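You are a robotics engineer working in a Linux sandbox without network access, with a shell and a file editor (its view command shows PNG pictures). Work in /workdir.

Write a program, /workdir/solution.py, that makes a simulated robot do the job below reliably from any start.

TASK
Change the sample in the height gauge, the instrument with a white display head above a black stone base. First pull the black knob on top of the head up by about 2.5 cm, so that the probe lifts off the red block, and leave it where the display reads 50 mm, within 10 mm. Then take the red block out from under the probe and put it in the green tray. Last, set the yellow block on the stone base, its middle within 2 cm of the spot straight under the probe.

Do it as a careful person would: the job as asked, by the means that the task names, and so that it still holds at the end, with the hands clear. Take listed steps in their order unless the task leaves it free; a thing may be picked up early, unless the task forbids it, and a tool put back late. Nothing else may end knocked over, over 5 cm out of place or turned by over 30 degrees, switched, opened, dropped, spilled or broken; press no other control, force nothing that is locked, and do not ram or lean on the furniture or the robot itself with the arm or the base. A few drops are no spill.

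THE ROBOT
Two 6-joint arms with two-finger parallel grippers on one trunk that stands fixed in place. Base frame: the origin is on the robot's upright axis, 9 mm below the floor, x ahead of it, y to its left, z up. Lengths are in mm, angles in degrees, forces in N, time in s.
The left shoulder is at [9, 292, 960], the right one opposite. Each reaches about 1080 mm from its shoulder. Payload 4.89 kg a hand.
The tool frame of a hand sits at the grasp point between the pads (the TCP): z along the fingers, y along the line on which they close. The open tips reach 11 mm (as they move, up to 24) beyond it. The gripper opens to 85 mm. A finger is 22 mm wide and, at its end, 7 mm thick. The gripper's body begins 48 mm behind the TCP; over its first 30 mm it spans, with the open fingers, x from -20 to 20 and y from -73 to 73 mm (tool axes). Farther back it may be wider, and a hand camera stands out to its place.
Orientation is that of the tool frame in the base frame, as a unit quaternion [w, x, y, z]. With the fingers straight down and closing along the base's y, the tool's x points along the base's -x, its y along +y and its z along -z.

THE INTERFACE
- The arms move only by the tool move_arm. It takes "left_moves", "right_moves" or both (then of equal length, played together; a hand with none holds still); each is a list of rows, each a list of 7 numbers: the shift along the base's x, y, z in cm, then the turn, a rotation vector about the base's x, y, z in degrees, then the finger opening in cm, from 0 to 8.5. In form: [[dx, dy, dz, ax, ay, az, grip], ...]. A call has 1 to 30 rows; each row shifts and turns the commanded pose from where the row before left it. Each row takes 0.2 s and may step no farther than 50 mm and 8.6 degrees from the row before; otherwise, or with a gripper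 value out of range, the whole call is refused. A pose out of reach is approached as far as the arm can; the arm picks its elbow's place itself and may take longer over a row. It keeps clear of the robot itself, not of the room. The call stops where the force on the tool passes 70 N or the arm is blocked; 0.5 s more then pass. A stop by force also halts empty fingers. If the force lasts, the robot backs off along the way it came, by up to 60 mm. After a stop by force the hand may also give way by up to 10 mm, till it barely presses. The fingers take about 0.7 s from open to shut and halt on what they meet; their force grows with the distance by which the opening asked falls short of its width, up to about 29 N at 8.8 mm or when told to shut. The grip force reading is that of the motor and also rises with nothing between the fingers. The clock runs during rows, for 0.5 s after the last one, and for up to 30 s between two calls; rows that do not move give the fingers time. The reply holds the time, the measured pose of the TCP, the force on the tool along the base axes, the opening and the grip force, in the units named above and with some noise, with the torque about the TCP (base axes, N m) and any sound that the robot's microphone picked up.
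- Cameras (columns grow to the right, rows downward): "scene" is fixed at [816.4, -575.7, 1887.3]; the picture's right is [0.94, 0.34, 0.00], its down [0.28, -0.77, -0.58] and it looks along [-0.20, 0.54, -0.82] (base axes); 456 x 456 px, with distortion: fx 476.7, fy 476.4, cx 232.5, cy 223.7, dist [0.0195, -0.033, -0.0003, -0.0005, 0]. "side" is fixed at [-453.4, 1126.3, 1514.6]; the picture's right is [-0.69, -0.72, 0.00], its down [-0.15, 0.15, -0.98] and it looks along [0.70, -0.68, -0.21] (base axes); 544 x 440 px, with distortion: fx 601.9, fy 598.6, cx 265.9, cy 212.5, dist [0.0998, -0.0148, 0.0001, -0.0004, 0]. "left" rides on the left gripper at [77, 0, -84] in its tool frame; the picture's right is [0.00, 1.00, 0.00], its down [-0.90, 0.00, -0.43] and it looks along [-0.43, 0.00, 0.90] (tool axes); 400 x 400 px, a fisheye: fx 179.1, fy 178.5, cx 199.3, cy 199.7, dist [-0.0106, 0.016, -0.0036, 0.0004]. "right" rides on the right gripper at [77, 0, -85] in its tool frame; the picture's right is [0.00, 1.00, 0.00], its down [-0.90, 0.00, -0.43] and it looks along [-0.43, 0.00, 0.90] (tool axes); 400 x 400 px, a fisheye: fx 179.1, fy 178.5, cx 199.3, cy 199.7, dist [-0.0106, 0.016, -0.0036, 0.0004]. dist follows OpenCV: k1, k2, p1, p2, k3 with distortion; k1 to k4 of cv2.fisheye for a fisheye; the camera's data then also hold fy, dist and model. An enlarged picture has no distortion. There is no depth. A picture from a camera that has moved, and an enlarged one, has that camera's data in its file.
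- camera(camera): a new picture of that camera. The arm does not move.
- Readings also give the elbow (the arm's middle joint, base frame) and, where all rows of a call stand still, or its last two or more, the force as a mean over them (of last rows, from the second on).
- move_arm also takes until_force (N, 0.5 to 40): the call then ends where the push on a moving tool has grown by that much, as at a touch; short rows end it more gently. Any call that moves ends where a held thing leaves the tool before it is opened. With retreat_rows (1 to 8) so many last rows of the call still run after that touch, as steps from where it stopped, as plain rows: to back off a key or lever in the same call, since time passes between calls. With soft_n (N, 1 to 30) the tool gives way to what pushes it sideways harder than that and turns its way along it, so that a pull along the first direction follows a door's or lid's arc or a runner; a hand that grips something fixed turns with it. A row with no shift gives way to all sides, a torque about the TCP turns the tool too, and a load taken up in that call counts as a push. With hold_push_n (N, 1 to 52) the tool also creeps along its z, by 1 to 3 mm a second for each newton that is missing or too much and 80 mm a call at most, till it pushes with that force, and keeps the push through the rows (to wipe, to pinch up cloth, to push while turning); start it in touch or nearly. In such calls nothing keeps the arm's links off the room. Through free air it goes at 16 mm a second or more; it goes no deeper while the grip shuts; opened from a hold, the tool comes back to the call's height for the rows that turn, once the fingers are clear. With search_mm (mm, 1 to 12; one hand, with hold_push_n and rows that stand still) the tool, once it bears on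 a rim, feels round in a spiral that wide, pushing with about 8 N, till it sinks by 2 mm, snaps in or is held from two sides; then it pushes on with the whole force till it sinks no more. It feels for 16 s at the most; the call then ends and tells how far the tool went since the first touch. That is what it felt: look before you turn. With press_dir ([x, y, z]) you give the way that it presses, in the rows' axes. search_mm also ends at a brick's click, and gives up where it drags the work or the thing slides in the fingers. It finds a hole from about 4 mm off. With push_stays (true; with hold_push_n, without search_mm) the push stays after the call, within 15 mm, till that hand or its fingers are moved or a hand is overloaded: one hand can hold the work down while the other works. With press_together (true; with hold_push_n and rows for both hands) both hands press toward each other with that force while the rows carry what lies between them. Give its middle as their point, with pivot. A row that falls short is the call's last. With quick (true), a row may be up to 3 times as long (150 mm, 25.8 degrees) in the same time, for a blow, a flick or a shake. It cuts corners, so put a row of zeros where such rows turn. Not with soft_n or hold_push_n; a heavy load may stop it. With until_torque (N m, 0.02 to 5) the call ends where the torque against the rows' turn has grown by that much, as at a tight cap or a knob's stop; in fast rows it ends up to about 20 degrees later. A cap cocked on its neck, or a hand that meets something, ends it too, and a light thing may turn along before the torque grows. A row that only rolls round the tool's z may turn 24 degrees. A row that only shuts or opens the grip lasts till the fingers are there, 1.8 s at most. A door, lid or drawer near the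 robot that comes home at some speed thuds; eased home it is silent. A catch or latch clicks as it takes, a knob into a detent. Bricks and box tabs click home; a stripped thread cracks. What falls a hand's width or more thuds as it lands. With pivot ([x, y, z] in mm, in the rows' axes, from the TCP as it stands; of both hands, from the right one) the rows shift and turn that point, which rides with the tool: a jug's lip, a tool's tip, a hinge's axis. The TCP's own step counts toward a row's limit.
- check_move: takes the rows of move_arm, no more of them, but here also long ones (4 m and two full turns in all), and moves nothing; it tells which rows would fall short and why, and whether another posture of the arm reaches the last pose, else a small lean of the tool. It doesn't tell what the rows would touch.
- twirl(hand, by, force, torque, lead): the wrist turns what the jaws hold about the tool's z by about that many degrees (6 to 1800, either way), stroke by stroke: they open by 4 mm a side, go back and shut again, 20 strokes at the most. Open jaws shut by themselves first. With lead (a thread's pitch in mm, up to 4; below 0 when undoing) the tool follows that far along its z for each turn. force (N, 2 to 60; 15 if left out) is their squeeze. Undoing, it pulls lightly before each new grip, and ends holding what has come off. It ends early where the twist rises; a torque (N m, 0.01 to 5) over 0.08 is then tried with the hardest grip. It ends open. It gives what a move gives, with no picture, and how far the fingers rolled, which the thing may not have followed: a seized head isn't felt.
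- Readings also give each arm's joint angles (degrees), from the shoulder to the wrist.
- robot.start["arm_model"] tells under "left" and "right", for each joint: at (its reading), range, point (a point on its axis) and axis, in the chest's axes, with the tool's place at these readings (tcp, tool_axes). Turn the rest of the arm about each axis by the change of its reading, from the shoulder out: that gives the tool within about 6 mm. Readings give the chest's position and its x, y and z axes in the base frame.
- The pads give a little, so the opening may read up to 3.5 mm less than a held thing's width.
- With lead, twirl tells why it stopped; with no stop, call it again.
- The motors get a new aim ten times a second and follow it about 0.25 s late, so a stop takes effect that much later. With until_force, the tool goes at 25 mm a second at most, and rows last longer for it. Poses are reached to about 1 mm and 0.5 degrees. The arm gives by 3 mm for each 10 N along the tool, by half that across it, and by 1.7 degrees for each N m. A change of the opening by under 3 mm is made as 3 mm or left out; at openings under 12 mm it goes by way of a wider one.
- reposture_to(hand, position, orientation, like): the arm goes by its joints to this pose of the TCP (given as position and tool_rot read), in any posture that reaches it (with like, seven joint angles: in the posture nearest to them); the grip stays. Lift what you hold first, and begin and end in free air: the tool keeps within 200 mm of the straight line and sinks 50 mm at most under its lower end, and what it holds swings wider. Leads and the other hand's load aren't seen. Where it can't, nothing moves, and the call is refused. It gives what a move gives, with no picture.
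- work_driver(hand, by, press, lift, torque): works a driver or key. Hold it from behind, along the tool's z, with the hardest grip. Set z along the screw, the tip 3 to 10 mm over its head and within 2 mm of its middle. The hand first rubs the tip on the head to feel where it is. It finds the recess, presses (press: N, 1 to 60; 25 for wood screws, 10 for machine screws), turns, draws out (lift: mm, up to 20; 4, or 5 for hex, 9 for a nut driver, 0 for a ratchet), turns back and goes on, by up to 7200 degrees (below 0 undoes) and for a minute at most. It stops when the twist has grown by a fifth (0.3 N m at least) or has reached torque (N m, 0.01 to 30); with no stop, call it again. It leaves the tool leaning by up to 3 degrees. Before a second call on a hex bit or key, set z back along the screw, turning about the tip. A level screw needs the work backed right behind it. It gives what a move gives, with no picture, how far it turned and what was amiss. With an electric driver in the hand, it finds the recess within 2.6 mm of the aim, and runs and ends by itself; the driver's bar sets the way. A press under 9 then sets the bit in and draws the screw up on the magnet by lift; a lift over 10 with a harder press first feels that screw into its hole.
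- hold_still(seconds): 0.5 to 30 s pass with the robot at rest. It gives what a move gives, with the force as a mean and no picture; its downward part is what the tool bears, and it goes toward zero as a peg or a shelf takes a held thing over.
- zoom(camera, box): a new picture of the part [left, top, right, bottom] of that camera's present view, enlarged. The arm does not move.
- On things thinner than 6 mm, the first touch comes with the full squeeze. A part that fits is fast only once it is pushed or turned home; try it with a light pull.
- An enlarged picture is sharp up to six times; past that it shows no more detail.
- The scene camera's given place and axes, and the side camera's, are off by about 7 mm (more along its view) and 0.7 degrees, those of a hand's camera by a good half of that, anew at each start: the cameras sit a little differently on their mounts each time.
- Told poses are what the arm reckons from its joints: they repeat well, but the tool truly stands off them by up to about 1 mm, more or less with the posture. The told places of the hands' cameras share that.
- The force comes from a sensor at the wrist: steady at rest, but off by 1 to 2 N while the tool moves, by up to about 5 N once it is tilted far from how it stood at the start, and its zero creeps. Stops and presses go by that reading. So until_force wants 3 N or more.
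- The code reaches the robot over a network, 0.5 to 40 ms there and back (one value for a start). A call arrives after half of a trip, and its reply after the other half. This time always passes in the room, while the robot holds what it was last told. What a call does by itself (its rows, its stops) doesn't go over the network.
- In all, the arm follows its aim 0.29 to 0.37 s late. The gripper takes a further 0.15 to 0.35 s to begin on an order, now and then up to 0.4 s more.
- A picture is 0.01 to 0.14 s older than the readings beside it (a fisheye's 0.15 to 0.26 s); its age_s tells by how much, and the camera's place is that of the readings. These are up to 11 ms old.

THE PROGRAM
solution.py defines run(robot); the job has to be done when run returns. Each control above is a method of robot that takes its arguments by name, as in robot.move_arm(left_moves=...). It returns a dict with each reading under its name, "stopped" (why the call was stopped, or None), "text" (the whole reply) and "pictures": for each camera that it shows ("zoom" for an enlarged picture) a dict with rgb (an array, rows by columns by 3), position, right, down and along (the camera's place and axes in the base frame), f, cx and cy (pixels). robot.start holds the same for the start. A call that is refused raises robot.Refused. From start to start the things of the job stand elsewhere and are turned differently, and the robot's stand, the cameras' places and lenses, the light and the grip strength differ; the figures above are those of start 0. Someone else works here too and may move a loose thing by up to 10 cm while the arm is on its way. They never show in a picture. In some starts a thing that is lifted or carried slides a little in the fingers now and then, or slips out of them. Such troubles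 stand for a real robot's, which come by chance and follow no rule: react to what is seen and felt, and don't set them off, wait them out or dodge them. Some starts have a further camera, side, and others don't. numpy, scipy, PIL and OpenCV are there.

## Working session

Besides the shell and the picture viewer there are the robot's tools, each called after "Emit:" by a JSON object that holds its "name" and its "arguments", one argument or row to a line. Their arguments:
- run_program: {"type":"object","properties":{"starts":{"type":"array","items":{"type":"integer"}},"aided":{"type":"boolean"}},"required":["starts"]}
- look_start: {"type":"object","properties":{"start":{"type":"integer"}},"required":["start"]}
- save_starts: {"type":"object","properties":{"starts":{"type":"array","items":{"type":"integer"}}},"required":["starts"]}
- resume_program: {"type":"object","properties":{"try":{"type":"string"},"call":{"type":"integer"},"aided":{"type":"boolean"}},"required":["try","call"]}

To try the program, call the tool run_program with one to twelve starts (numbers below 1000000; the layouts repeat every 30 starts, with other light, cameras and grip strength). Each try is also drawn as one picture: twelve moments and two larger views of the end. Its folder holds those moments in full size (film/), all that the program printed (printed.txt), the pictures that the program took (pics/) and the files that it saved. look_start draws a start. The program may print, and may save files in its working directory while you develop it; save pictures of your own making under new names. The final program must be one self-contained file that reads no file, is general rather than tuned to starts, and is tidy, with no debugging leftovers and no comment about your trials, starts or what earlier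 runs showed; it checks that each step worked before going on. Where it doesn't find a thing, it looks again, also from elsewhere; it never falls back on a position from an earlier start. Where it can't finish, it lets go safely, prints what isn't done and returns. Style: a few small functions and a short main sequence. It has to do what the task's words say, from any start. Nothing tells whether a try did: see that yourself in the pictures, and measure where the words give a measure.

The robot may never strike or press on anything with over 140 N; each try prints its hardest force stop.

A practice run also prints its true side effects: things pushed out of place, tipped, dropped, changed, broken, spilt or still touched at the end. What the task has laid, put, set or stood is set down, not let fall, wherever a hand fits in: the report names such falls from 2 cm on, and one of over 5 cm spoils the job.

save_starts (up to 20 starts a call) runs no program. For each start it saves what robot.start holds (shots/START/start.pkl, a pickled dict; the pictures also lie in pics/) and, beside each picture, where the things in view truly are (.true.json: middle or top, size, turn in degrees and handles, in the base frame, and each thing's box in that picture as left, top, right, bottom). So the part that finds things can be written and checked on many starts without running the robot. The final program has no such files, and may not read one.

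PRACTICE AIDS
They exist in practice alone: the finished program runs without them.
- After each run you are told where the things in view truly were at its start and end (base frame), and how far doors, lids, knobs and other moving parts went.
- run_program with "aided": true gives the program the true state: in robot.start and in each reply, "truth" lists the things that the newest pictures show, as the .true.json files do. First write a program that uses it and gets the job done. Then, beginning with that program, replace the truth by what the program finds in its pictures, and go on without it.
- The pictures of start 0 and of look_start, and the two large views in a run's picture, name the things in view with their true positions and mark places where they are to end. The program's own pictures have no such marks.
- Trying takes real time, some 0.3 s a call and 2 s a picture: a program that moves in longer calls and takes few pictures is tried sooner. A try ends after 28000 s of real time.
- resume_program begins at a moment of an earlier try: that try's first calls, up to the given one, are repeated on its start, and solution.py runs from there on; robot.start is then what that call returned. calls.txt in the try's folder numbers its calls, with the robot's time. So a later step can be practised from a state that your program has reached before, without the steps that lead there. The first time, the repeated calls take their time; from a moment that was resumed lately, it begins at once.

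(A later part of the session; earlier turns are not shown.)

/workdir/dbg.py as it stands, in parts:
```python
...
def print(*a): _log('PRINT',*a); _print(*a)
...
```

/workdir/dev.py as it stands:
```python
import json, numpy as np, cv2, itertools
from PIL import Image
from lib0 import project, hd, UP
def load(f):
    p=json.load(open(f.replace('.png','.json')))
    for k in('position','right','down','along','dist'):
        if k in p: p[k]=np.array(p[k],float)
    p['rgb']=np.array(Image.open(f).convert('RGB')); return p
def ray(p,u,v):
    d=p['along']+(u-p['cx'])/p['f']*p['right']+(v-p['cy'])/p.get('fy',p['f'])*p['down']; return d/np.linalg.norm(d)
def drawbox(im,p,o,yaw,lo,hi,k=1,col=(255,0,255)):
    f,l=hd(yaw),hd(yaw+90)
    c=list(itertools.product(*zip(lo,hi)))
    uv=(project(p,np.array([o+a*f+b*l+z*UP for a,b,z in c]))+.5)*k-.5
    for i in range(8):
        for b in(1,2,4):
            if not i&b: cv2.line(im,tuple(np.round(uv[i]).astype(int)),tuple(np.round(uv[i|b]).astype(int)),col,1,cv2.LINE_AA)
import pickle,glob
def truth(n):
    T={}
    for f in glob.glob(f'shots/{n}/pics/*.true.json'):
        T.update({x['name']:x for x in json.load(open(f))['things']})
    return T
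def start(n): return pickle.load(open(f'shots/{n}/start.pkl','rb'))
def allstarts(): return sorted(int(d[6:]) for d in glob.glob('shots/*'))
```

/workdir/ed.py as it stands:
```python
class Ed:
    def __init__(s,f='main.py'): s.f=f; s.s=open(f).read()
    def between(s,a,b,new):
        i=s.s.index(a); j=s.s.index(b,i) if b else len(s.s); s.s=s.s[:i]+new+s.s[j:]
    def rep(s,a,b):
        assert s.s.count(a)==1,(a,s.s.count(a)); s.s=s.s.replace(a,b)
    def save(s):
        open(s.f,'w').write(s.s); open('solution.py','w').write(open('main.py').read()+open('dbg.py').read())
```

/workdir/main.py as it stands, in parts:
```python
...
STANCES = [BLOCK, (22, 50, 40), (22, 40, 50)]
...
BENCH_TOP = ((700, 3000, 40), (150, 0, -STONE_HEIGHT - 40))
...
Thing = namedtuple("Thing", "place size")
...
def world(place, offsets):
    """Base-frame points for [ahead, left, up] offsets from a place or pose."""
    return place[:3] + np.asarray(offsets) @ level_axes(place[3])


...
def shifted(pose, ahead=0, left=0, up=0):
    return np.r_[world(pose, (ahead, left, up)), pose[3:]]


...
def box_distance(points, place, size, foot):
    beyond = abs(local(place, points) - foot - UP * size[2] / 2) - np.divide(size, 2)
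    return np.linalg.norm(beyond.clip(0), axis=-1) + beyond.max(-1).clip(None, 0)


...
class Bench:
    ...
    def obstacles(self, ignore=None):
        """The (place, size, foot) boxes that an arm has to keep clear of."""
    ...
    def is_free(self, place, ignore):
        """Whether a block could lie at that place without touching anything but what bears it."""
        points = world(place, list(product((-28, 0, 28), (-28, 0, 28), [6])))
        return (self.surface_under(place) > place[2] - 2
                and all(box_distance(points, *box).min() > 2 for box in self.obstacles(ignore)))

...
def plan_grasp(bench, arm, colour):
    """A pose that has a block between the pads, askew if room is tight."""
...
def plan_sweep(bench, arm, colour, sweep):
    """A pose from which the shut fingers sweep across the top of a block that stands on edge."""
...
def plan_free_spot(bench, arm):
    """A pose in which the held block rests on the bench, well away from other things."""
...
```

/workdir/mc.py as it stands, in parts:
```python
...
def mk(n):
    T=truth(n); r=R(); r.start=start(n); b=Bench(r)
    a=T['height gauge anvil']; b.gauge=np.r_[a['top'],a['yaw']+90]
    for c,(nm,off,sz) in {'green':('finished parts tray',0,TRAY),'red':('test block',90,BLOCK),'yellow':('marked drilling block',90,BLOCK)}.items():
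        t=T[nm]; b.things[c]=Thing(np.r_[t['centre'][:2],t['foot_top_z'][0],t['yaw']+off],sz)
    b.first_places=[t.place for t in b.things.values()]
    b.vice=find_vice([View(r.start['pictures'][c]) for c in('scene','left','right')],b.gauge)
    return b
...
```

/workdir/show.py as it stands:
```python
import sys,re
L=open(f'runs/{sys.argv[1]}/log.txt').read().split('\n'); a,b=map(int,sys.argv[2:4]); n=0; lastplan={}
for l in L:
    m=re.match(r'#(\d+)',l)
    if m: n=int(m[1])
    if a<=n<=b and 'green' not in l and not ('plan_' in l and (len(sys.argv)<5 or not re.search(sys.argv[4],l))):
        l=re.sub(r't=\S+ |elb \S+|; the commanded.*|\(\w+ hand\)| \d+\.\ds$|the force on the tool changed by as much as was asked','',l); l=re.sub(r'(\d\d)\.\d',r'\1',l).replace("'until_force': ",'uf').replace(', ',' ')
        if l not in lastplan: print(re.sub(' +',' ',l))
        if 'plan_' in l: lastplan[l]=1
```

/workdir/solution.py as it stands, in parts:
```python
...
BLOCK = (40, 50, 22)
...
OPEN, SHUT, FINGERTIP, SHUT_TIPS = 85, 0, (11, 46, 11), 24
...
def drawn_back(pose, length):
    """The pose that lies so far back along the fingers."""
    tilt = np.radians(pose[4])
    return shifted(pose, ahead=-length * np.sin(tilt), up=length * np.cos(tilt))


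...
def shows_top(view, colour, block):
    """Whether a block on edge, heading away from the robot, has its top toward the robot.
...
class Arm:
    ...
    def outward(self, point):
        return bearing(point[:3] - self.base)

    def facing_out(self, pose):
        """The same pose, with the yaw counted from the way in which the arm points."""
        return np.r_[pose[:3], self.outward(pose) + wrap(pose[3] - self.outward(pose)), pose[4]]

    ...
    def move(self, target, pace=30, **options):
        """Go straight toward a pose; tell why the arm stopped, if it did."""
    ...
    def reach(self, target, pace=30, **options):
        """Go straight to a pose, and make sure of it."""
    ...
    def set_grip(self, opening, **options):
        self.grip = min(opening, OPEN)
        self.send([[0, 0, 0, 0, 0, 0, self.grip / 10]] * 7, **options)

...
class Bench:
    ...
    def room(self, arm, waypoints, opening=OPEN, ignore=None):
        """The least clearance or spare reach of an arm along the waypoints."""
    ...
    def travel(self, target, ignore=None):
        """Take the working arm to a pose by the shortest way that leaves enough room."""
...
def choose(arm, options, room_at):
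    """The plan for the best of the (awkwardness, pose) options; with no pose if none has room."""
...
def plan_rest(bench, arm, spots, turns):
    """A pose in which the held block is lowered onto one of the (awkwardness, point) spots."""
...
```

View /workdir/runs/030_start38/film.png

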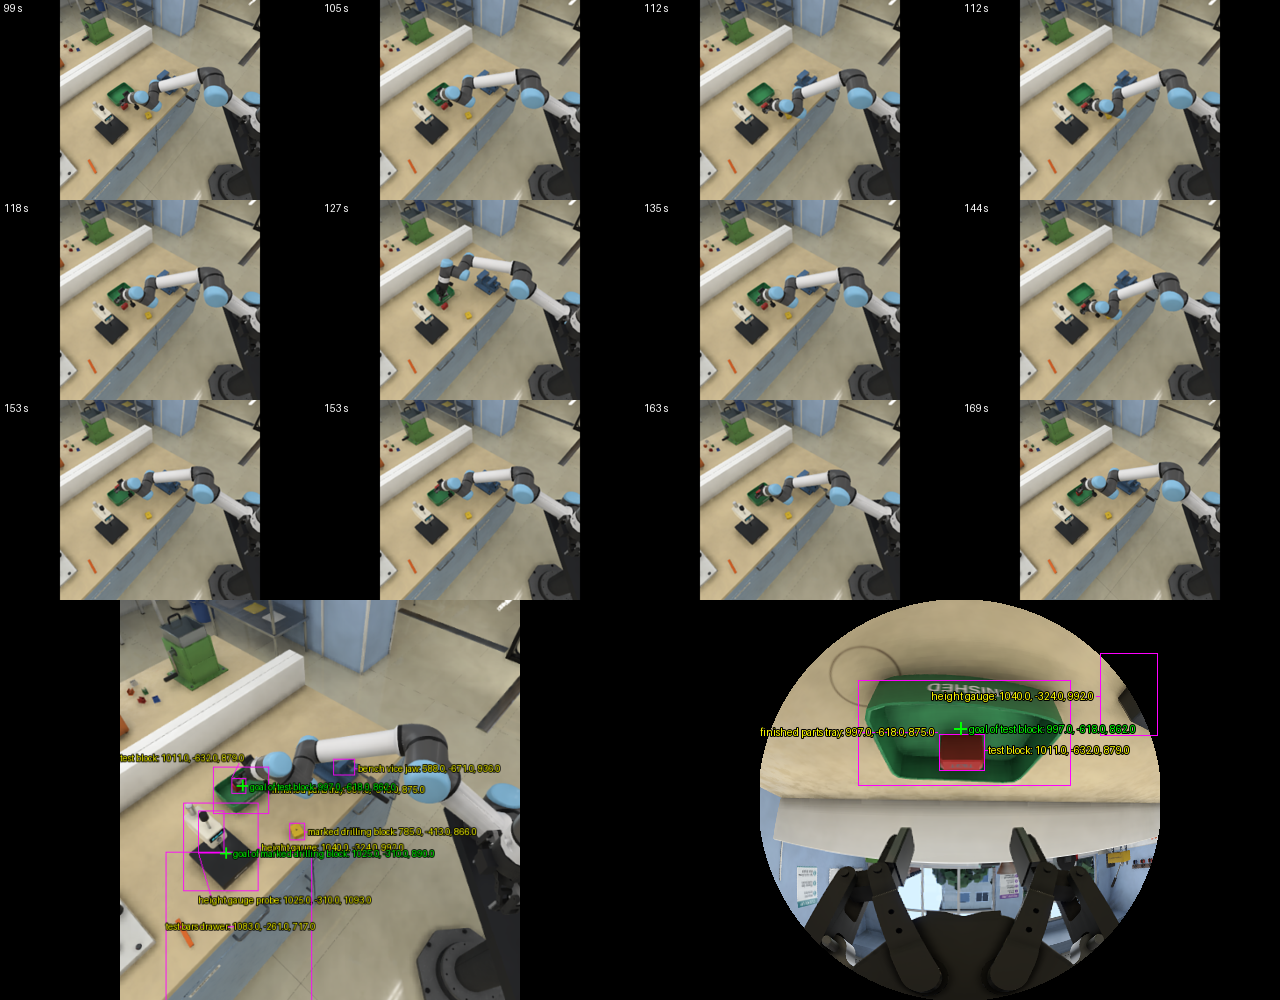

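```bash
cd /workdir && cat mc.py | head -60
```

```text
from dev import start,truth,allstarts
from main import *
from multiprocessing import Pool
import time,sys,os
cv2.setNumThreads(1)
np.set_printoptions(precision=0,suppress=True,linewidth=200)
class R: pass
def mk(n):
    T=truth(n); r=R(); r.start=start(n); b=Bench(r)
    a=T['height gauge anvil']; b.gauge=np.r_[a['top'],a['yaw']+90]
    for c,(nm,off,sz) in {'green':('finished parts tray',0,TRAY),'red':('test block',90,BLOCK),'yellow':('marked drilling block',90,BLOCK)}.items():
        t=T[nm]; b.things[c]=Thing(np.r_[t['centre'][:2],t['foot_top_z'][0],t['yaw']+off],sz)
    b.first_places=[t.place for t in b.things.values()]
    b.vice=find_vice([View(r.start['pictures'][c]) for c in('scene','left','right')],b.gauge)
    return b
def free(b,c,pl):
    sz=b.things[c].size; pts=world(pl,[(x*sz[0]/2,y*sz[1]/2,10) for x in np.linspace(-1,1,9) for y in np.linspace(-1,1,9)])
    if c=='red' and not all(is_over(p,b.gauge,*STONE) for p in pts): return False
    if c=='yellow' and is_over(pl,*b.things['green']): return False
    if local(b.gauge,pts)[:,0].min()<-170: return False
    return min(box_distance(pts,*x).min() for x in b.obstacles(c))>3
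def one(n):
    rng=np.random.default_rng(n); out=[]
    for c in sys.argv[2:]:
        for k in range(int(sys.argv[1])):
            b=mk(n) if k==0 else b; 
            if k==0: orig=dict(b.things)
            b.things=dict(orig); t=b.things[c]
            for _ in range(200):
                a=rng.uniform(0,7); pl=t.place+np.r_[np.array([np.cos(a),np.sin(a)])*rng.uniform(35,100),0,0]
                if free(b,c,pl): break
            else: continue
            b.things[c]=Thing(pl,t.size)
            if c=='green': P=[(plan_tray(b,arm),plan_grasp(b,arm,'red')) for arm in b.arms]
            else: P=[(plan_grasp(b,arm,c),(plan_tray if c=='red' else plan_stone)(b,arm)) for arm in b.arms]
            g,d=max(P,key=lambda p:p[0].merit+max(p[1].merit,-100))
            out.append((n,c,local(b.gauge,pl[:3])[:2],[(round(p[0].merit),round(p[1].merit)) for p in P],min(g.merit,d.merit),None if g.pose is None else g.pose[4],None if g.pose is None else round(wrap(g.pose[3]-pl[3],90))))
    return out
if __name__=='__main__':
    t=time.time(); Rr=sum(Pool(2).map(one,range(30)),[])
    from collections import Counter
    for c in sys.argv[2:]:
        X=[r for r in Rr if r[1]==c]; print(c,len(X),'tilts',dict(Counter(str(r[5]) for r in X)),'skews',dict(Counter(abs(r[6] or 0) for r in X)) if c!='green' else '')
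        for r in X:
            if r[4]<float(os.environ.get("LIM",-500)): print("  ",*r[:4],*r[5:])
    print(time.time()-t)
```

```bash
cd /workdir && cat > /tmp/e.py <<'EOF'
from ed import Ed
e=Ed()
e.rep('''    gaps = np.min([box_distance(points, *box) for box in bench.obstacles()], axis=0)
''','''    gaps = np.min([box_distance(points, *box) for box in bench.obstacles() if box[1:] != BENCH_TOP], axis=0)
''')
e.rep('''    pose = plan_sweep(bench, arm, colour, sweep).pose
    if pose is None or not bench.is_free(landing, ignore=colour):''','''    merit, pose = plan_sweep(bench, arm, colour, sweep)
    if merit < -35 or not bench.is_free(landing, ignore=colour):''')
e.save()
EOF
PYTHONPATH=. python3 /tmp/e.py && cat > ev_free.py <<'EOF'
from mc import *
def one(n):
    out=[]
    for c in('red','yellow'):
        b=mk(n); 
        arm=max(b.arms,key=lambda a:plan_grasp(b,a,c).merit+(plan_tray if c=='red' else plan_stone)(b,a).merit)
        del b.things[c]
        m,p=plan_free_spot(b,arm)
        if p is None: out.append((c,arm.side,None)); continue
        pl=np.r_[world(p,(10,0,-27)),p[3]]
        gap=min(box_distance(pl[:3],*x) for x in b.obstacles() if x[1:]!=BENCH_TOP)
        b.things[c]=Thing(pl,STANCES[1]); r=[]
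        for way in(1,-1):
            sweep=np.r_[shifted(pl,way*50)-pl,0]
            r.append((round(plan_sweep(b,arm,c,sweep).merit),bool(b.is_free(shifted(pl,way*31),c))))
        out.append((c,arm.side,round(m),p[4],round(gap),r))
    return n,out
if __name__=='__main__':
    for r in Pool(2).map(one,range(30)): print(r)
EOF
python3 ev_free.py | sed 's/np.float64//g'
```

```text
(0, [('red', 'right', -39, (40.0), 52, [(-13, True), (-13, True)]), ('yellow', 'right', -27, (46.0), 84, [(0, True), (0, True)])])
(1, [('red', 'right', -31, (46.0), 79, [(-1, True), (-1, True)]), ('yellow', 'left', -23, (46.0), 80, [(0, True), (0, True)])])
(2, [('red', 'left', -38, (46.0), 102, [(-14, True), (-27, True)]), ('yellow', 'left', -38, (46.0), 131, [(-1, True), (-14, True)])])
(3, [('red', 'right', -35, (46.0), 71, [(-1, True), (-1, True)]), ('yellow', 'right', -26, (46.0), 105, [(0, True), (0, True)])])
(4, [('red', 'right', -24, (46.0), 101, [(-1, True), (-1, True)]), ('yellow', 'left', -16, (46.0), 208, [(0, True), (0, True)])])
(5, [('red', 'right', -37, (40.0), 50, [(-7, False), (-16, False)]), ('yellow', 'left', -22, (46.0), 127, [(0, True), (0, True)])])
(6, [('red', 'right', -36, (40.0), 110, [(0, True), (0, True)]), ('yellow', 'left', -27, (46.0), 118, [(-13, True), (-26, True)])])
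(7, [('red', 'left', -27, (46.0), 115, [(-16, True), (-16, True)]), ('yellow', 'left', -21, (46.0), 168, [(0, True), (0, True)])])
(8, [('red', 'right', -43, (46.0), 85, [(-1, True), (-1, True)]), ('yellow', 'right', -36, (46.0), 168, [(-1, True), (-1, True)])])
(9, [('red', 'right', -24, (46.0), 99, [(0, True), (-13, True)]), ('yellow', 'right', -24, (46.0), 114, [(0, True), (-13, True)])])
(10, [('red', 'right', -32, (46.0), 75, [(-14, True), (-14, True)]), ('yellow', 'right', -23, (46.0), 103, [(0, True), (0, True)])])
(11, [('red', 'right', -34, (46.0), 130, [(-1, True), (-1, True)]), ('yellow', 'left', -33, (46.0), 48, [(0, False), (-29, True)])])
(12, [('red', 'right', -31, (46.0), 87, [(-1, True), (-1, True)]), ('yellow', 'left', -23, (46.0), 108, [(0, True), (0, True)])])
(13, [('red', 'right', -32, (46.0), 61, [(-1, True), (-1, True)]), ('yellow', 'left', -25, (46.0), 81, [(0, True), (0, True)])])
(14, [('red', 'right', -48, (46.0), 83, [(0, True), (0, True)]), ('yellow', 'right', -43, (46.0), 95, [(0, True), (0, True)])])
(15, [('red', 'right', -29, (46.0), 112, [(0, True), (-13, True)]), ('yellow', 'left', -22, (46.0), 104, [(0, True), (0, True)])])
(16, [('red', 'right', -38, (40.0), 81, [(0, True), (0, True)]), ('yellow', 'right', -30, (46.0), 123, [(0, True), (0, True)])])
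(17, [('red', 'left', -41, (40.0), 74, [(-26, True), (-45, True)]), ('yellow', 'left', -25, (46.0), 94, [(0, True), (-13, True)])])
(18, [('red', 'right', -58, (40.0), 50, [(-1, False), (-1, True)]), ('yellow', 'right', -55, (13.0), 95, [(0, True), (0, True)])])
(19, [('red', 'right', -37, (46.0), 102, [(-1, True), (-1, True)]), ('yellow', 'left', -27, (46.0), 120, [(-13, True), (-26, True)])])
(20, [('red', 'left', -44, (46.0), 72, [(-1, True), (-1, True)]), ('yellow', 'left', -39, (40.0), 95, [(-1, True), (-1, True)])])
(21, [('red', 'right', -39, (46.0), 86, [(-1, True), (-1, True)]), ('yellow', 'left', -33, (46.0), 137, [(-1000, True), (-1000, True)])])
(22, [('red', 'left', -22, (46.0), 104, [(-13, True), (-13, True)]), ('yellow', 'left', -16, (46.0), 136, [(0, True), (0, True)])])
(23, [('red', 'right', -44, (46.0), 75, [(-1, True), (-1, True)]), ('yellow', 'right', -32, (46.0), 103, [(0, True), (0, True)])])
(24, [('red', 'right', -25, (46.0), 82, [(-1, True), (-1, True)]), ('yellow', 'left', -19, (46.0), 133, [(0, True), (0, True)])])
(25, [('red', 'right', -27, (46.0), 83, [(-1, True), (-1, True)]), ('yellow', 'right', -21, (46.0), 135, [(0, True), (0, True)])])
(26, [('red', 'right', -33, (46.0), 103, [(-1, True), (-1, True)]), ('yellow', 'right', -26, (46.0), 153, [(0, True), (0, True)])])
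(27, [('red', 'right', -46, (46.0), 122, [(-1, True), (-1, True)]), ('yellow', 'right', -40, (46.0), 145, [(0, True), (0, True)])])
(28, [('red', 'right', -35, (46.0), 100, [(0, True), (0, True)]), ('yellow', 'right', -32, (46.0), 111, [(0, True), (0, True)])])
(29, [('red', 'right', -39, (46.0), 102, [(0, True), (0, True)]), ('yellow', 'right', -36, (46.0), 97, [(0, True), (0, True)])])
```

```bash
cd /workdir && cat > /tmp/e.py <<'EOF'
from ed import Ed
e=Ed()
e.rep("min(gap, 100) / 5","min(gap, 90) / 2")
e.save()
EOF
PYTHONPATH=. python3 /tmp/e.py && python3 ev_free.py | sed 's/np.float64//g' | grep -E "False|-1000|None|-[3-9][0-9], True"; python3 mkres.py 024_start38 right "del bench.things['red']; persist(bench,red_into_tray)" && tail -2 solution.py
```

```text
(11, [('red', 'right', -9, (46.0), 130, [(-1, True), (-1, True)]), ('yellow', 'left', -8, (46.0), 130, [(-1000, True), (-1000, True)])])
(17, [('red', 'left', -19, (40.0), 74, [(-26, True), (-45, True)]), ('yellow', 'left', 1, (46.0), 94, [(0, True), (-13, True)])])
(21, [('red', 'right', -13, (46.0), 86, [(-1, True), (-1, True)]), ('yellow', 'left', -8, (46.0), 95, [(-1000, True), (-1000, True)])])
    del bench.things['red']; persist(bench,red_into_tray)
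_run=_resume
```

Emit:
{"name": "resume_program", "arguments": {
  "try": "024_start38",
  "call": 71,
  "aided": true
}}

```text
start 38: the program ran to its end; ended at 326 s after 139 calls; force stops 0; side effects: none; picture: runs/031_start38/film.png
truly, at the start (base frame, mm): height gauge probe middle [1025.0, -310.0, 1068.0], slid to 46.4 (shut 0.0, open 70.0); test block middle [1025.0, -310.0, 901.0], turned -134.0 degrees; finished parts tray middle [997.0, -618.0, 875.0], turned -138.0 degrees; marked drilling block middle [785.0, -413.0, 866.0], turned -66.0 degrees; height gauge anvil top [1025.0, -310.0, 890.0], turned -134.0 degrees; bench vice handle middle [479.0, -565.0, 899.0], turned to 0.0 degrees (shut 0.0, open 360.0); bench vice jaw middle [588.0, -671.0, 936.0], slid to 0.0 (shut 0.0, open 45.0)
truly, at the end (base frame, mm): height gauge probe middle [1025.0, -310.0, 1093.0], slid to 21.8 (shut 0.0, open 70.0); test block middle [976.0, -634.0, 870.0], turned -88.0 degrees; finished parts tray middle [997.0, -618.0, 875.0], turned -138.0 degrees; marked drilling block middle [781.0, -413.0, 866.0], turned -71.0 degrees; height gauge anvil top [1025.0, -310.0, 890.0], turned -134.0 degrees; height gauge middle [1040.0, -324.0, 992.0], turned -134.0 degrees; height gauge zero button middle [1005.0, -291.0, 1051.0], slid to -0.0 (shut 0.0, open 3.0); bench vice jaw middle [588.0, -671.0, 936.0], slid to 0.0 (shut 0.0, open 45.0)
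truly, parts that move: height gauge probe slides from 0 (shut) to 70 (open) mm: 46.4 at the start, 21.8 to 46.4 on the way, 21.8 at the end; bench vice handle turns from 0 (shut) to 360 (open) degrees: 0 at the start, 0 to 0 on the way, 0 at the end; bench vice jaw slides from 0 (shut) to 45 (open) mm: 0 at the start, 0 to 0 on the way, 0 at the end; height gauge zero button slides from 0 (shut) to 3 (open) mm: -0 at the start, -0 to -0 on the way, -0 at the end; test bars drawer slides from 0 (shut) to 340 (open) mm: 0 at the start, 0 to 0 on the way, 0 at the end; nozzles drawer slides from 0 (shut) to 340 (open) mm: 0 at the start, 0 to 0 on the way, 0 at the end
Trying again: the red block doesn't lie as it seemed to
Trying again: the block slipped out of the fingers
```

```bash
cd /workdir && python3 show.py 031_start38 17 140 "plan_sweep|plan_free" | grep -v "camera right" | head -150
```

```text
#17 zoom right
 shows_top False
 plan_sweep right -59 [ 979 -530 908 46 26. ]
 tip_back False
#18 right 7r [972 -509 985] F [-0.2 -0.6 -0.4] o 72 
#19 right 3r [921 -461 924] F [0.2 0.1 0.0] o 72 
 seen_otherwise False
#22 right 2r {uf6} [952 -490 882] F [-0.5 0.1 -0.3] o 72 
 seen_otherwise False
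#25 right 7r [952 -490 882] F [-0.7 0.1 0.1] o 50 
#26 right 7r [952 -489 935] F [0.3 -0.3 -0.9] o 50 
 ~ test [961 -499 928] -134 [908 948]
 plan_free_spot right -17 [ 891 -407 882. -29 46. ]
#27 right 6r [891 -407 936] F [-0.1 -0.5 -0.2] o 50 
 ~ test [902 -414 928] -120 [908 949]
#28 right 12r {uf6} [891 -407 890] F [-0.3 -0.2 -0.1] o 50 
 ~ test [903 -414 882] -120 [862 902]
#29 right 14r {uf4} [892 -407 882] F [0.0 -0.4 0.9] o 50 stopped in row 13 : 
 ~ test [903 -414 875] -120 [855 895]
#30 right 7r [892 -407 882] F [0.0 -0.4 0.2] o 72 
#31 right 3r {uf10} [847 -382 930] F [0.4 -0.4 0.3] o 72 
 spot red True [ 899 -411 855. -29] (22 50 40) ERR [-3.7 2.2 0. 0.2]
#34 right 3r [917 -421 984] F [-0.3 0.1 -0.2] o 72 
 spot red True [ 901. -412 855. -30. ] (22 50 40) ERR [-2. 1.2 0. 0. ]
#39 zoom right
 shows_top False
 plan_sweep right -1.0 [ 933 -431 911. -30. 0. ]
#40 right 7r [917 -421 985] F [-0.8 0.2 0.0] o 0.0 
#41 right 9r [933 -431 940] F [0.0 -0.3 0.5] o 0.0 
#42 right 1r {uf5} [933 -432 911] F [-0.3 -0.2 1.2] o 0.0 
#43 right 26r {uf5} [890 -405 911] F [0.2 -0.2 0.2] o 0.0 
 ~ test [870 -395 875] -120 [855 895]
#44 right 2r [889 -405 941] F [-0.9 0.4 -0.2] o 0.0 
#45 right 5r [902 -413 963] F [-0.5 -0.7 0.1] o 0.0 
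#46 right 5r [916 -422 984] F [-0.6 0.1 -0.2] o 0.0 
 tip_back True
 spot red True [ 868 -393 855. 150] (22 50 40) ERR [-1.3 1.2 0. 0.4]
#49 right 2r [886 -404 984] F [-0.3 -0.5 0.4] o 0.0 
 spot red True [ 868 -393 855. -29] (22 50 40) ERR [-1.8 1.5 0. 0.2]
#54 zoom right
 shows_top False
 plan_sweep right -1.0 [ 900 -412 911. -29 0. ]
#55 right 7r [886 -403 984] F [0.0 0.0 0.1] o 0.0 
#56 right 9r [900 -411 941] F [0.3 -0.1 0.6] o 0.0 
#57 right 2r {uf5} [900 -412 911] F [-0.2 0.0 1.1] o 0.0 
#58 right 25r {uf5} [859 -387 910] F [0.3 -0.3 -0.3] o 0.0 
 ~ test [839 -377 875] -120 [855 895]
#59 right 2r [858 -387 940] F [-0.4 -0.8 -0.2] o 0.0 
#60 right 9r [886 -404 985] F [-0.6 0.1 -0.2] o 0.0 
 tip_back True
 spot red True [ 838 -376 855. -29] (22 50 40) ERR [-0.9 0.9 0. 0.5]
#63 right 7r [858 -375 985] F [0.0 -0.4 0.7] o 0.0 
 spot red True [ 837 -377 855. -28] (22 50 40) ERR [-1.6 -0.3 0. 1.8]
#68 zoom right
 shows_top False
 plan_sweep right -1.0 [ 870 -395. 911. -28 0. ]
 tip_back False
#69 right 7r [858 -375 984] F [0.0 -0.1 0.2] o 85 
#70 right 4r [768 -334 926] F [-0.3 0.5 0.4] o 85 
#71 right 3r {uf5} [828 -332 917] F [-0.8 0.7 0.6] o 85 
#72 right 14r {uf3} [827 -332 909] F [-0.6 1.0 1.5] o 85 stopped in row 12 : 
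#73 right 1r [827 -332 909] F [-0.2 1.2 4.3] o 85 
#74 right 14r [787 -335 908] F [-0.3 0.6 0.2] o 85 
 ~ test [842 -390 875] -120 [855 895]
#75 right 7r [787 -335 908] F [-0.1 0.5 0.1] o 85 
#76 right 3r {uf10} [730 -338 948] F [-0.5 1.0 0.4] o 85 
#77 right 4r [857 -374 984] F [-0.5 0.7 0.3] o 85 
 spot red True [ 840. -389 855. -28] (22 50 40) ERR [-2. 0.1 0. 1.8]
#80 right 1r [860 -389 984] F [-0.6 0.7 0.6] o 85 
 spot red True [ 840 -390 855. -28. ] (22 50 40) ERR [-1.8 -0.4 0. 2. ]
#85 zoom right
 shows_top False
 plan_sweep right -1.0 [ 873 -408. 911. -28. 0. ]
 tip_back False
#86 right 7r [860 -389 985] F [-0.4 0.7 0.4] o 85 
#87 right 4r [771 -346 926] F [-0.4 0.6 0.2] o 85 
#88 right 3r {uf5} [831 -345 917] F [-0.3 0.7 0.5] o 85 
#89 right 14r {uf3} [831 -344 909] F [-0.7 0.9 2.0] o 85 stopped in row 12 : 
#90 right 1r [831 -344 910] F [0.1 1.4 4.7] o 85 
 ~ test [842 -391 875] -120 [855 895]
#91 right 14r [790 -346 908] F [-0.3 0.7 0.0] o 85 
 ~ test [830 -395 877] -120 [855 900]
#92 right 7r [791 -346 908] F [-0.6 0.3 0.0] o 85 
#93 right 3r {uf10} [734 -347 948] F [0.2 1.3 0.4] o 85 
#94 right 2r [797 -369 967] F [-1.3 0.9 0.1] o 85 
#95 right 2r [860 -389 984] F [-0.8 0.9 0.0] o 85 
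 spot red True [ 829 -393 855. -8.4] (22 50 40) ERR [-0.8 1.9 0. 21]
#98 right 1r [855 -391 985] F [-0.3 0.2 0.7] o 85 
#99 right 1r [848 -392 985] F [-0.4 0.5 0.3] o 85 
 spot red True [ 830 -393 855. -6.4] (22 50 40) ERR [ 0.8 1.4 0. 23]
#104 zoom right
 shows_top False
 plan_sweep right -5.2 [ 868 -397 911. -6.4 0. ]
 tip_back False
#105 right 7r [848 -392 985] F [-0.2 0.9 0.2] o 74 
#106 right 9r [832 -393 941] F [0.3 -0.1 0.8] o 74 
 seen_otherwise False
#109 right 2r {uf6} [833 -393 881] F [-0.5 0.1 0.8] o 74 
 seen_otherwise False
#112 right 7r [833 -393 882] F [-0.9 -0.3 1.0] o 63 
 ~ test [830 -394 877] -119 [855 900]
#113 right 7r [833 -393 931] F [-0.6 0.0 0.4] o 52 stopped in row 7 : the held thing left the tool
 ~ test [839 -403 866] -103 [855 877]
 ~ mark [781 -413 866] -71 [855 877]
PRINT Trying again: the block slipped out of the fingers
 spot red True [ 837 -403 855. -12] (40 50 22) ERR [-1.8 -0.2 0. 0.9]
#117 right 10r [857 -408 985] F [0.0 0.1 0.1] o 0.0 
 spot red True [ 837 -402 855. -13. ] (40 50 22) ERR [-1.2 0.2 0. -0. ]
#120 right 7r [857 -408 985] F [0.0 0.1 0.1] o 72 
#121 right 9r [836 -402 941] F [-0.7 -0.2 1.5] o 72 
 seen_otherwise False
#124 right 2r {uf6} [838 -403 882] F [-0.2 -0.3 0.3] o 72 
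 seen_otherwise False
#127 right 7r [838 -403 882] F [-0.1 -0.3 0.7] o 50 
 ~ test [839 -404 866] -103 [855 877]
#128 right 7r [837 -402 936] F [-0.4 -0.3 0.1] o 50 
 ~ test [838 -403 920] -103 [909 931]
#129 right 14r [972 -634 951] F [-0.4 0.5 -0.1] o 50 
 ~ test [977 -635 931] -88 [916 947]
#132 right 1r [975 -634 943] F [-0.5 0.1 0.2] o 50 
 ~ test [980 -635 923] -88 [908 938]
#133 right 11r {uf6} [975 -634 899] F [-0.6 0.0 0.3] o 50 
 ~ test [980 -635 879] -88 [865 894]
#134 right 19r {uf4} [975 -634 894] F [-0.5 0.0 1.3] o 50 stopped in row 10 : 
 ~ test [980 -635 874] -88 [859 889]
#135 right 7r [975 -634 894] F [-0.3 -0.4 0.7] o 72 
 ~ test [976 -634 870] -88 [859 881]
#136 right 3r {uf10} [960 -634 962] F [-0.8 -0.6 0.2] o 72 
#137 right 2r [960 -635 1021] F [-0.4 0.1 0.4] o 72 
 spot red True [ 975 -634 859. 1.8] (40 50 22) ERR [-0.3 -0.6 0. -0.2]
```

```bash
cd /workdir && cat > /tmp/e.py <<'EOF'
from ed import Ed
e=Ed()
e.between('def plan_sweep(','def plan_rest(','''def sweep_poses(track, pose):
    """The poses, turned like that one, that take the shut fingertips along the track."""
    return [drawn_back(np.r_[point, pose[3:]], SHUT_TIPS) for point in track]


def plan_sweep(bench, arm, colour, track):
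    """A pose whose turn lets the shut fingertips follow a track across a block."""
    def option(turn, tilt):
        pose = arm.facing_out(np.r_[track[0], bench.things[colour].place[3] + turn, tilt])
        return tilt / 2 + abs(pose[3] - arm.outward(pose)) / 30, pose
    return choose(arm, starmap(option, product(range(0, 360, 90), (0, 13, 26))),
                  lambda pose: bench.room(arm, sweep_poses(track, pose), SHUT, colour) - 3)


''')
e.between('''    way = 1 if shows_top(''','''def draw_out''','''    if not shows_top(view, colour, Thing(place, size)):
        place[3] += 180
    track, landing = world(shifted(place, up=size[2]), SWEEP), shifted(place, (size[0] + size[2]) / 2)
    pose = plan_sweep(bench, arm, colour, track).pose
    if pose is None or not bench.is_free(landing, ignore=colour):
        return False
    above, *sweep = sweep_poses(track, pose)
    arm.set_grip(SHUT)
    bench.travel(above)
    hindered = any(arm.move(each, pace=3, until_force=5) for each in sweep)
    if not hindered:
        bench.things[colour] = Thing(landing, BLOCK)
    arm.reach(np.r_[arm.pose[:2], above[2:]])
    bench.travel(viewpoint)
    return not hindered


''')
e.rep('''AMPLE_ROOM = 16
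''','''AMPLE_ROOM = 16
SWEEP = ((-35, 0, 25), (-35, 0, -26), (-11, 0, -2), (15, 0, -2))  # from the top of a block on edge
''')
e.save()
EOF
PYTHONPATH=. python3 /tmp/e.py && python3 mkres.py 024_start38 right "del bench.things['red']; persist(bench,red_into_tray)" && tail -2 solution.py
```

```text
    del bench.things['red']; persist(bench,red_into_tray)
_run=_resume
```

Emit:
{"name": "resume_program", "arguments": {
  "try": "024_start38",
  "call": 71,
  "aided": true
}}

```text
start 38: the program ran to its end; ended at 586 s after 294 calls; force stops 0; side effects: none; picture: runs/032_start38/film.png
truly, at the start (base frame, mm): height gauge probe middle [1025.0, -310.0, 1068.0], slid to 46.4 (shut 0.0, open 70.0); test block middle [1025.0, -310.0, 901.0], turned -134.0 degrees; finished parts tray middle [997.0, -618.0, 875.0], turned -138.0 degrees; marked drilling block middle [785.0, -413.0, 866.0], turned -66.0 degrees; height gauge anvil top [1025.0, -310.0, 890.0], turned -134.0 degrees; bench vice handle middle [479.0, -565.0, 899.0], turned to 0.0 degrees (shut 0.0, open 360.0); bench vice jaw middle [588.0, -671.0, 936.0], slid to 0.0 (shut 0.0, open 45.0)
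truly, at the end (base frame, mm): height gauge probe middle [1025.0, -310.0, 1093.0], slid to 21.8 (shut 0.0, open 70.0); test block middle [1006.0, -628.0, 870.0], turned -43.0 degrees; finished parts tray middle [997.0, -618.0, 875.0], turned -138.0 degrees; marked drilling block middle [784.0, -413.0, 866.0], turned -66.0 degrees; height gauge anvil top [1025.0, -310.0, 890.0], turned -134.0 degrees; height gauge middle [1040.0, -324.0, 992.0], turned -134.0 degrees; height gauge zero button middle [1005.0, -291.0, 1051.0], slid to -0.0 (shut 0.0, open 3.0); bench vice jaw middle [588.0, -671.0, 936.0], slid to 0.0 (shut 0.0, open 45.0); test bars drawer middle [1083.0, -261.0, 717.0], slid to 0.0 (shut 0.0, open 340.0)
truly, parts that move: height gauge probe slides from 0 (shut) to 70 (open) mm: 46.4 at the start, 21.8 to 46.4 on the way, 21.8 at the end; bench vice handle turns from 0 (shut) to 360 (open) degrees: 0 at the start, 0 to 0 on the way, 0 at the end; bench vice jaw slides from 0 (shut) to 45 (open) mm: 0 at the start, 0 to 0 on the way, 0 at the end; height gauge zero button slides from 0 (shut) to 3 (open) mm: -0 at the start, -0 to -0 on the way, -0 at the end; test bars drawer slides from 0 (shut) to 340 (open) mm: 0 at the start, 0 to 0 on the way, 0 at the end; nozzles drawer slides from 0 (shut) to 340 (open) mm: 0 at the start, 0 to 0 on the way, 0 at the end
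Trying again: the red block doesn't lie as it seemed to
```

```bash
cd /workdir && python3 show.py 032_start38 36 300 "plan_sweep|plan_free" | grep -E "~|plan|tip_back|shows|stopped|uf5" | head -110
```

```text
 shows_top False
 plan_sweep right -12 [ 929 -429 920. -30 0. ]
#43 right 18r {uf5} [930 -429 894] F [-0.9 -0.2 1.1] o 0.0 
#44 right 11r {uf5} [909 -417 916] F [0.0 -0.5 0.2] o 0.0 
 ~ test [890 -407 875] -120 [855 895]
#45 right 9r {uf5} [886 -404 916] F [0.4 -0.7 0.6] o 0.0 
 ~ test [868 -393 875] -120 [855 895]
 ~ test [867 -393 875] -120 [855 895]
 tip_back True
 shows_top False
 plan_sweep right -12 [ 896. -409 920. -29 0. ]
#58 right 17r {uf5} [896 -409 892] F [0.0 -0.2 0.8] o 0.0 
#59 right 12r {uf5} [874 -397 917] F [-0.1 -0.2 0.3] o 0.0 
 ~ test [856 -387 875] -120 [855 895]
#60 right 9r {uf5} [852 -384 916] F [-0.2 -0.4 0.9] o 0.0 
 ~ test [834 -373 875] -120 [855 895]
 tip_back True
 shows_top False
 plan_sweep right -12 [ 862 -389 920. -28 0. ]
 tip_back False
#73 right 3r {uf5} [821 -326 917] F [-1.1 0.7 0.2] o 85 
#74 right 14r {uf3} [821 -328 909] F [-0.9 0.4 1.8] o 85 stopped in row 11 : 
 ~ test [821 -379 878] -119 [855 900]
 shows_top False
 plan_sweep right -12 [ 857 -382 920. -8. 0. ]
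 tip_back False
#90 right 3r {uf5} [814 -332 917] F [-1.3 1.0 0.9] o 85 
 ~ test [833 -385 875] -119 [855 895]
 shows_top False
 plan_sweep right -13 [ 862 -401. 920. -28 0. ]
 tip_back False
#106 right 2r {uf5} [804 -422 918] F [-0.6 1.0 0.5] o 85 
#107 right 15r {uf3} [804 -421 910] F [-0.7 0.4 0.6] o 85 stopped in row 12 : 
 ~ test [834 -385 875] -119 [855 895]
 ~ test [838 -388 875] -119 [855 895]
 shows_top False
 plan_sweep right -13 [ 866 -403 920. -28 0. ]
 tip_back False
#123 right 3r {uf5} [808 -424 917] F [-1.0 0.5 -0.5] o 85 
#124 right 14r {uf3} [808 -424 910] F [0.0 -0.1 1.1] o 85 stopped in row 11 : 
 ~ test [842 -391 875] -119 [855 895]
 shows_top False
 plan_sweep right -13 [ 870 -406 920. -27 0. ]
 tip_back False
#140 right 3r {uf5} [811 -427 918] F [-1.0 0.0 0.0] o 85 
#141 right 15r {uf3} [811 -427 910] F [0.0 0.1 1.8] o 85 stopped in row 13 : 
 ~ test [846 -393 875] -119 [855 895]
 shows_top False
 plan_sweep right -13 [ 875 -408 920. -28. 0. ]
 tip_back False
 ~ test [846 -393 875] -118 [855 895]
 ~ test [845 -393 928] -118 [908 948]
 plan_free_spot right -16 [ 895 -464 882. -3. 0. ]
 ~ test [897 -464 928] -104 [908 948]
 ~ test [896 -464 883] -104 [862 903]
#166 right 14r {uf4} [896 -463 882] F [-0.1 -0.5 1.6] o 53 stopped in row 14 : 
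 ~ test [896 -464 875] -103 [855 895]
 shows_top False
 plan_sweep right -12 [ 927 -470 920. -13 0. ]
#179 right 17r {uf5} [927 -470 893] F [-0.9 0.0 1.0] o 0.0 
#180 right 12r {uf5} [904 -465 917] F [0.0 0.0 0.2] o 0.0 
 ~ test [883 -461 875] -103 [855 895]
#181 right 9r {uf5} [879 -458 917] F [-0.3 0.2 0.4] o 0.0 
 ~ test [857 -454 875] -103 [855 895]
 tip_back True
 shows_top False
 plan_sweep right -12 [ 889 -461 920. -13 0. ]
 tip_back False
 ~ test [857 -454 929] -103 [909 950]
 plan_free_spot right -17 [ 891 -407 882. -29 46. ]
 ~ test [880 -434 929] -111 [909 949]
 ~ test [902 -415 929] -119 [909 949]
 ~ test [902 -415 883] -119 [863 903]
#204 right 13r {uf4} [890 -408 882] F [-0.2 -0.1 1.4] o 50 stopped in row 13 : 
 ~ test [901 -415 875] -119 [855 895]
 ~ test [901 -415 875] -120 [855 895]
 shows_top False
 plan_sweep right -13 [ 929 -430 920. -29 0. ]
#217 right 17r {uf5} [930 -430 892] F [-0.3 -0.1 0.7] o 0.0 
#218 right 12r {uf5} [908 -418 917] F [-0.2 -0.8 0.4] o 0.0 
 ~ test [889 -408 875] -119 [855 895]
#219 right 9r {uf5} [886 -405 917] F [-0.1 -0.4 0.0] o 0.0 
 ~ test [867 -395 875] -119 [855 895]
 tip_back True
 shows_top False
 plan_sweep right -13 [ 895 -410 920. -29 0. ]
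#232 right 17r {uf5} [895 -411 893] F [-0.3 -0.9 1.0] o 0.0 
#233 right 12r {uf5} [873 -399 916] F [-0.2 -0.6 0.4] o 0.0 
 ~ test [854 -388 875] -119 [855 895]
#234 right 9r {uf5} [852 -386 917] F [-0.3 -0.4 0.3] o 0.0 
 ~ test [833 -376 875] -119 [855 895]
 tip_back True
 shows_top False
 plan_sweep right -13 [ 861 -391 920. -28. 0. ]
 tip_back False
#248 right 3r {uf5} [811 -417 917] F [-1.2 -0.2 0.2] o 85 
#249 right 14r {uf3} [811 -417 910] F [0.3 -0.2 1.5] o 85 stopped in row 12 : 
 ~ test [820 -373 877] -118 [855 899]
 shows_top False
 plan_sweep right -13 [ 851 -376 920. -8.3 0. ]
 tip_back False
#265 right 3r {uf5} [797 -413 918] F [-0.7 0.0 0.6] o 85 
 ~ test [834 -375 866] -115 [855 877]
 ~ mark [784 -413 866] -66 [855 877]
 ~ test [835 -372 866] -107 [855 877]
 ~ test [834 -372 920] -107 [909 931]
 ~ test [1003 -625 929] -43 [918 940]
 ~ test [1006 -628 919] -43 [908 930]
 ~ test [1006 -628 877] -43 [866 889]
#289 right 14r {uf4} [1001 -623 886] F [0.0 -0.4 1.9] o 40 stopped in row 13 : 
```

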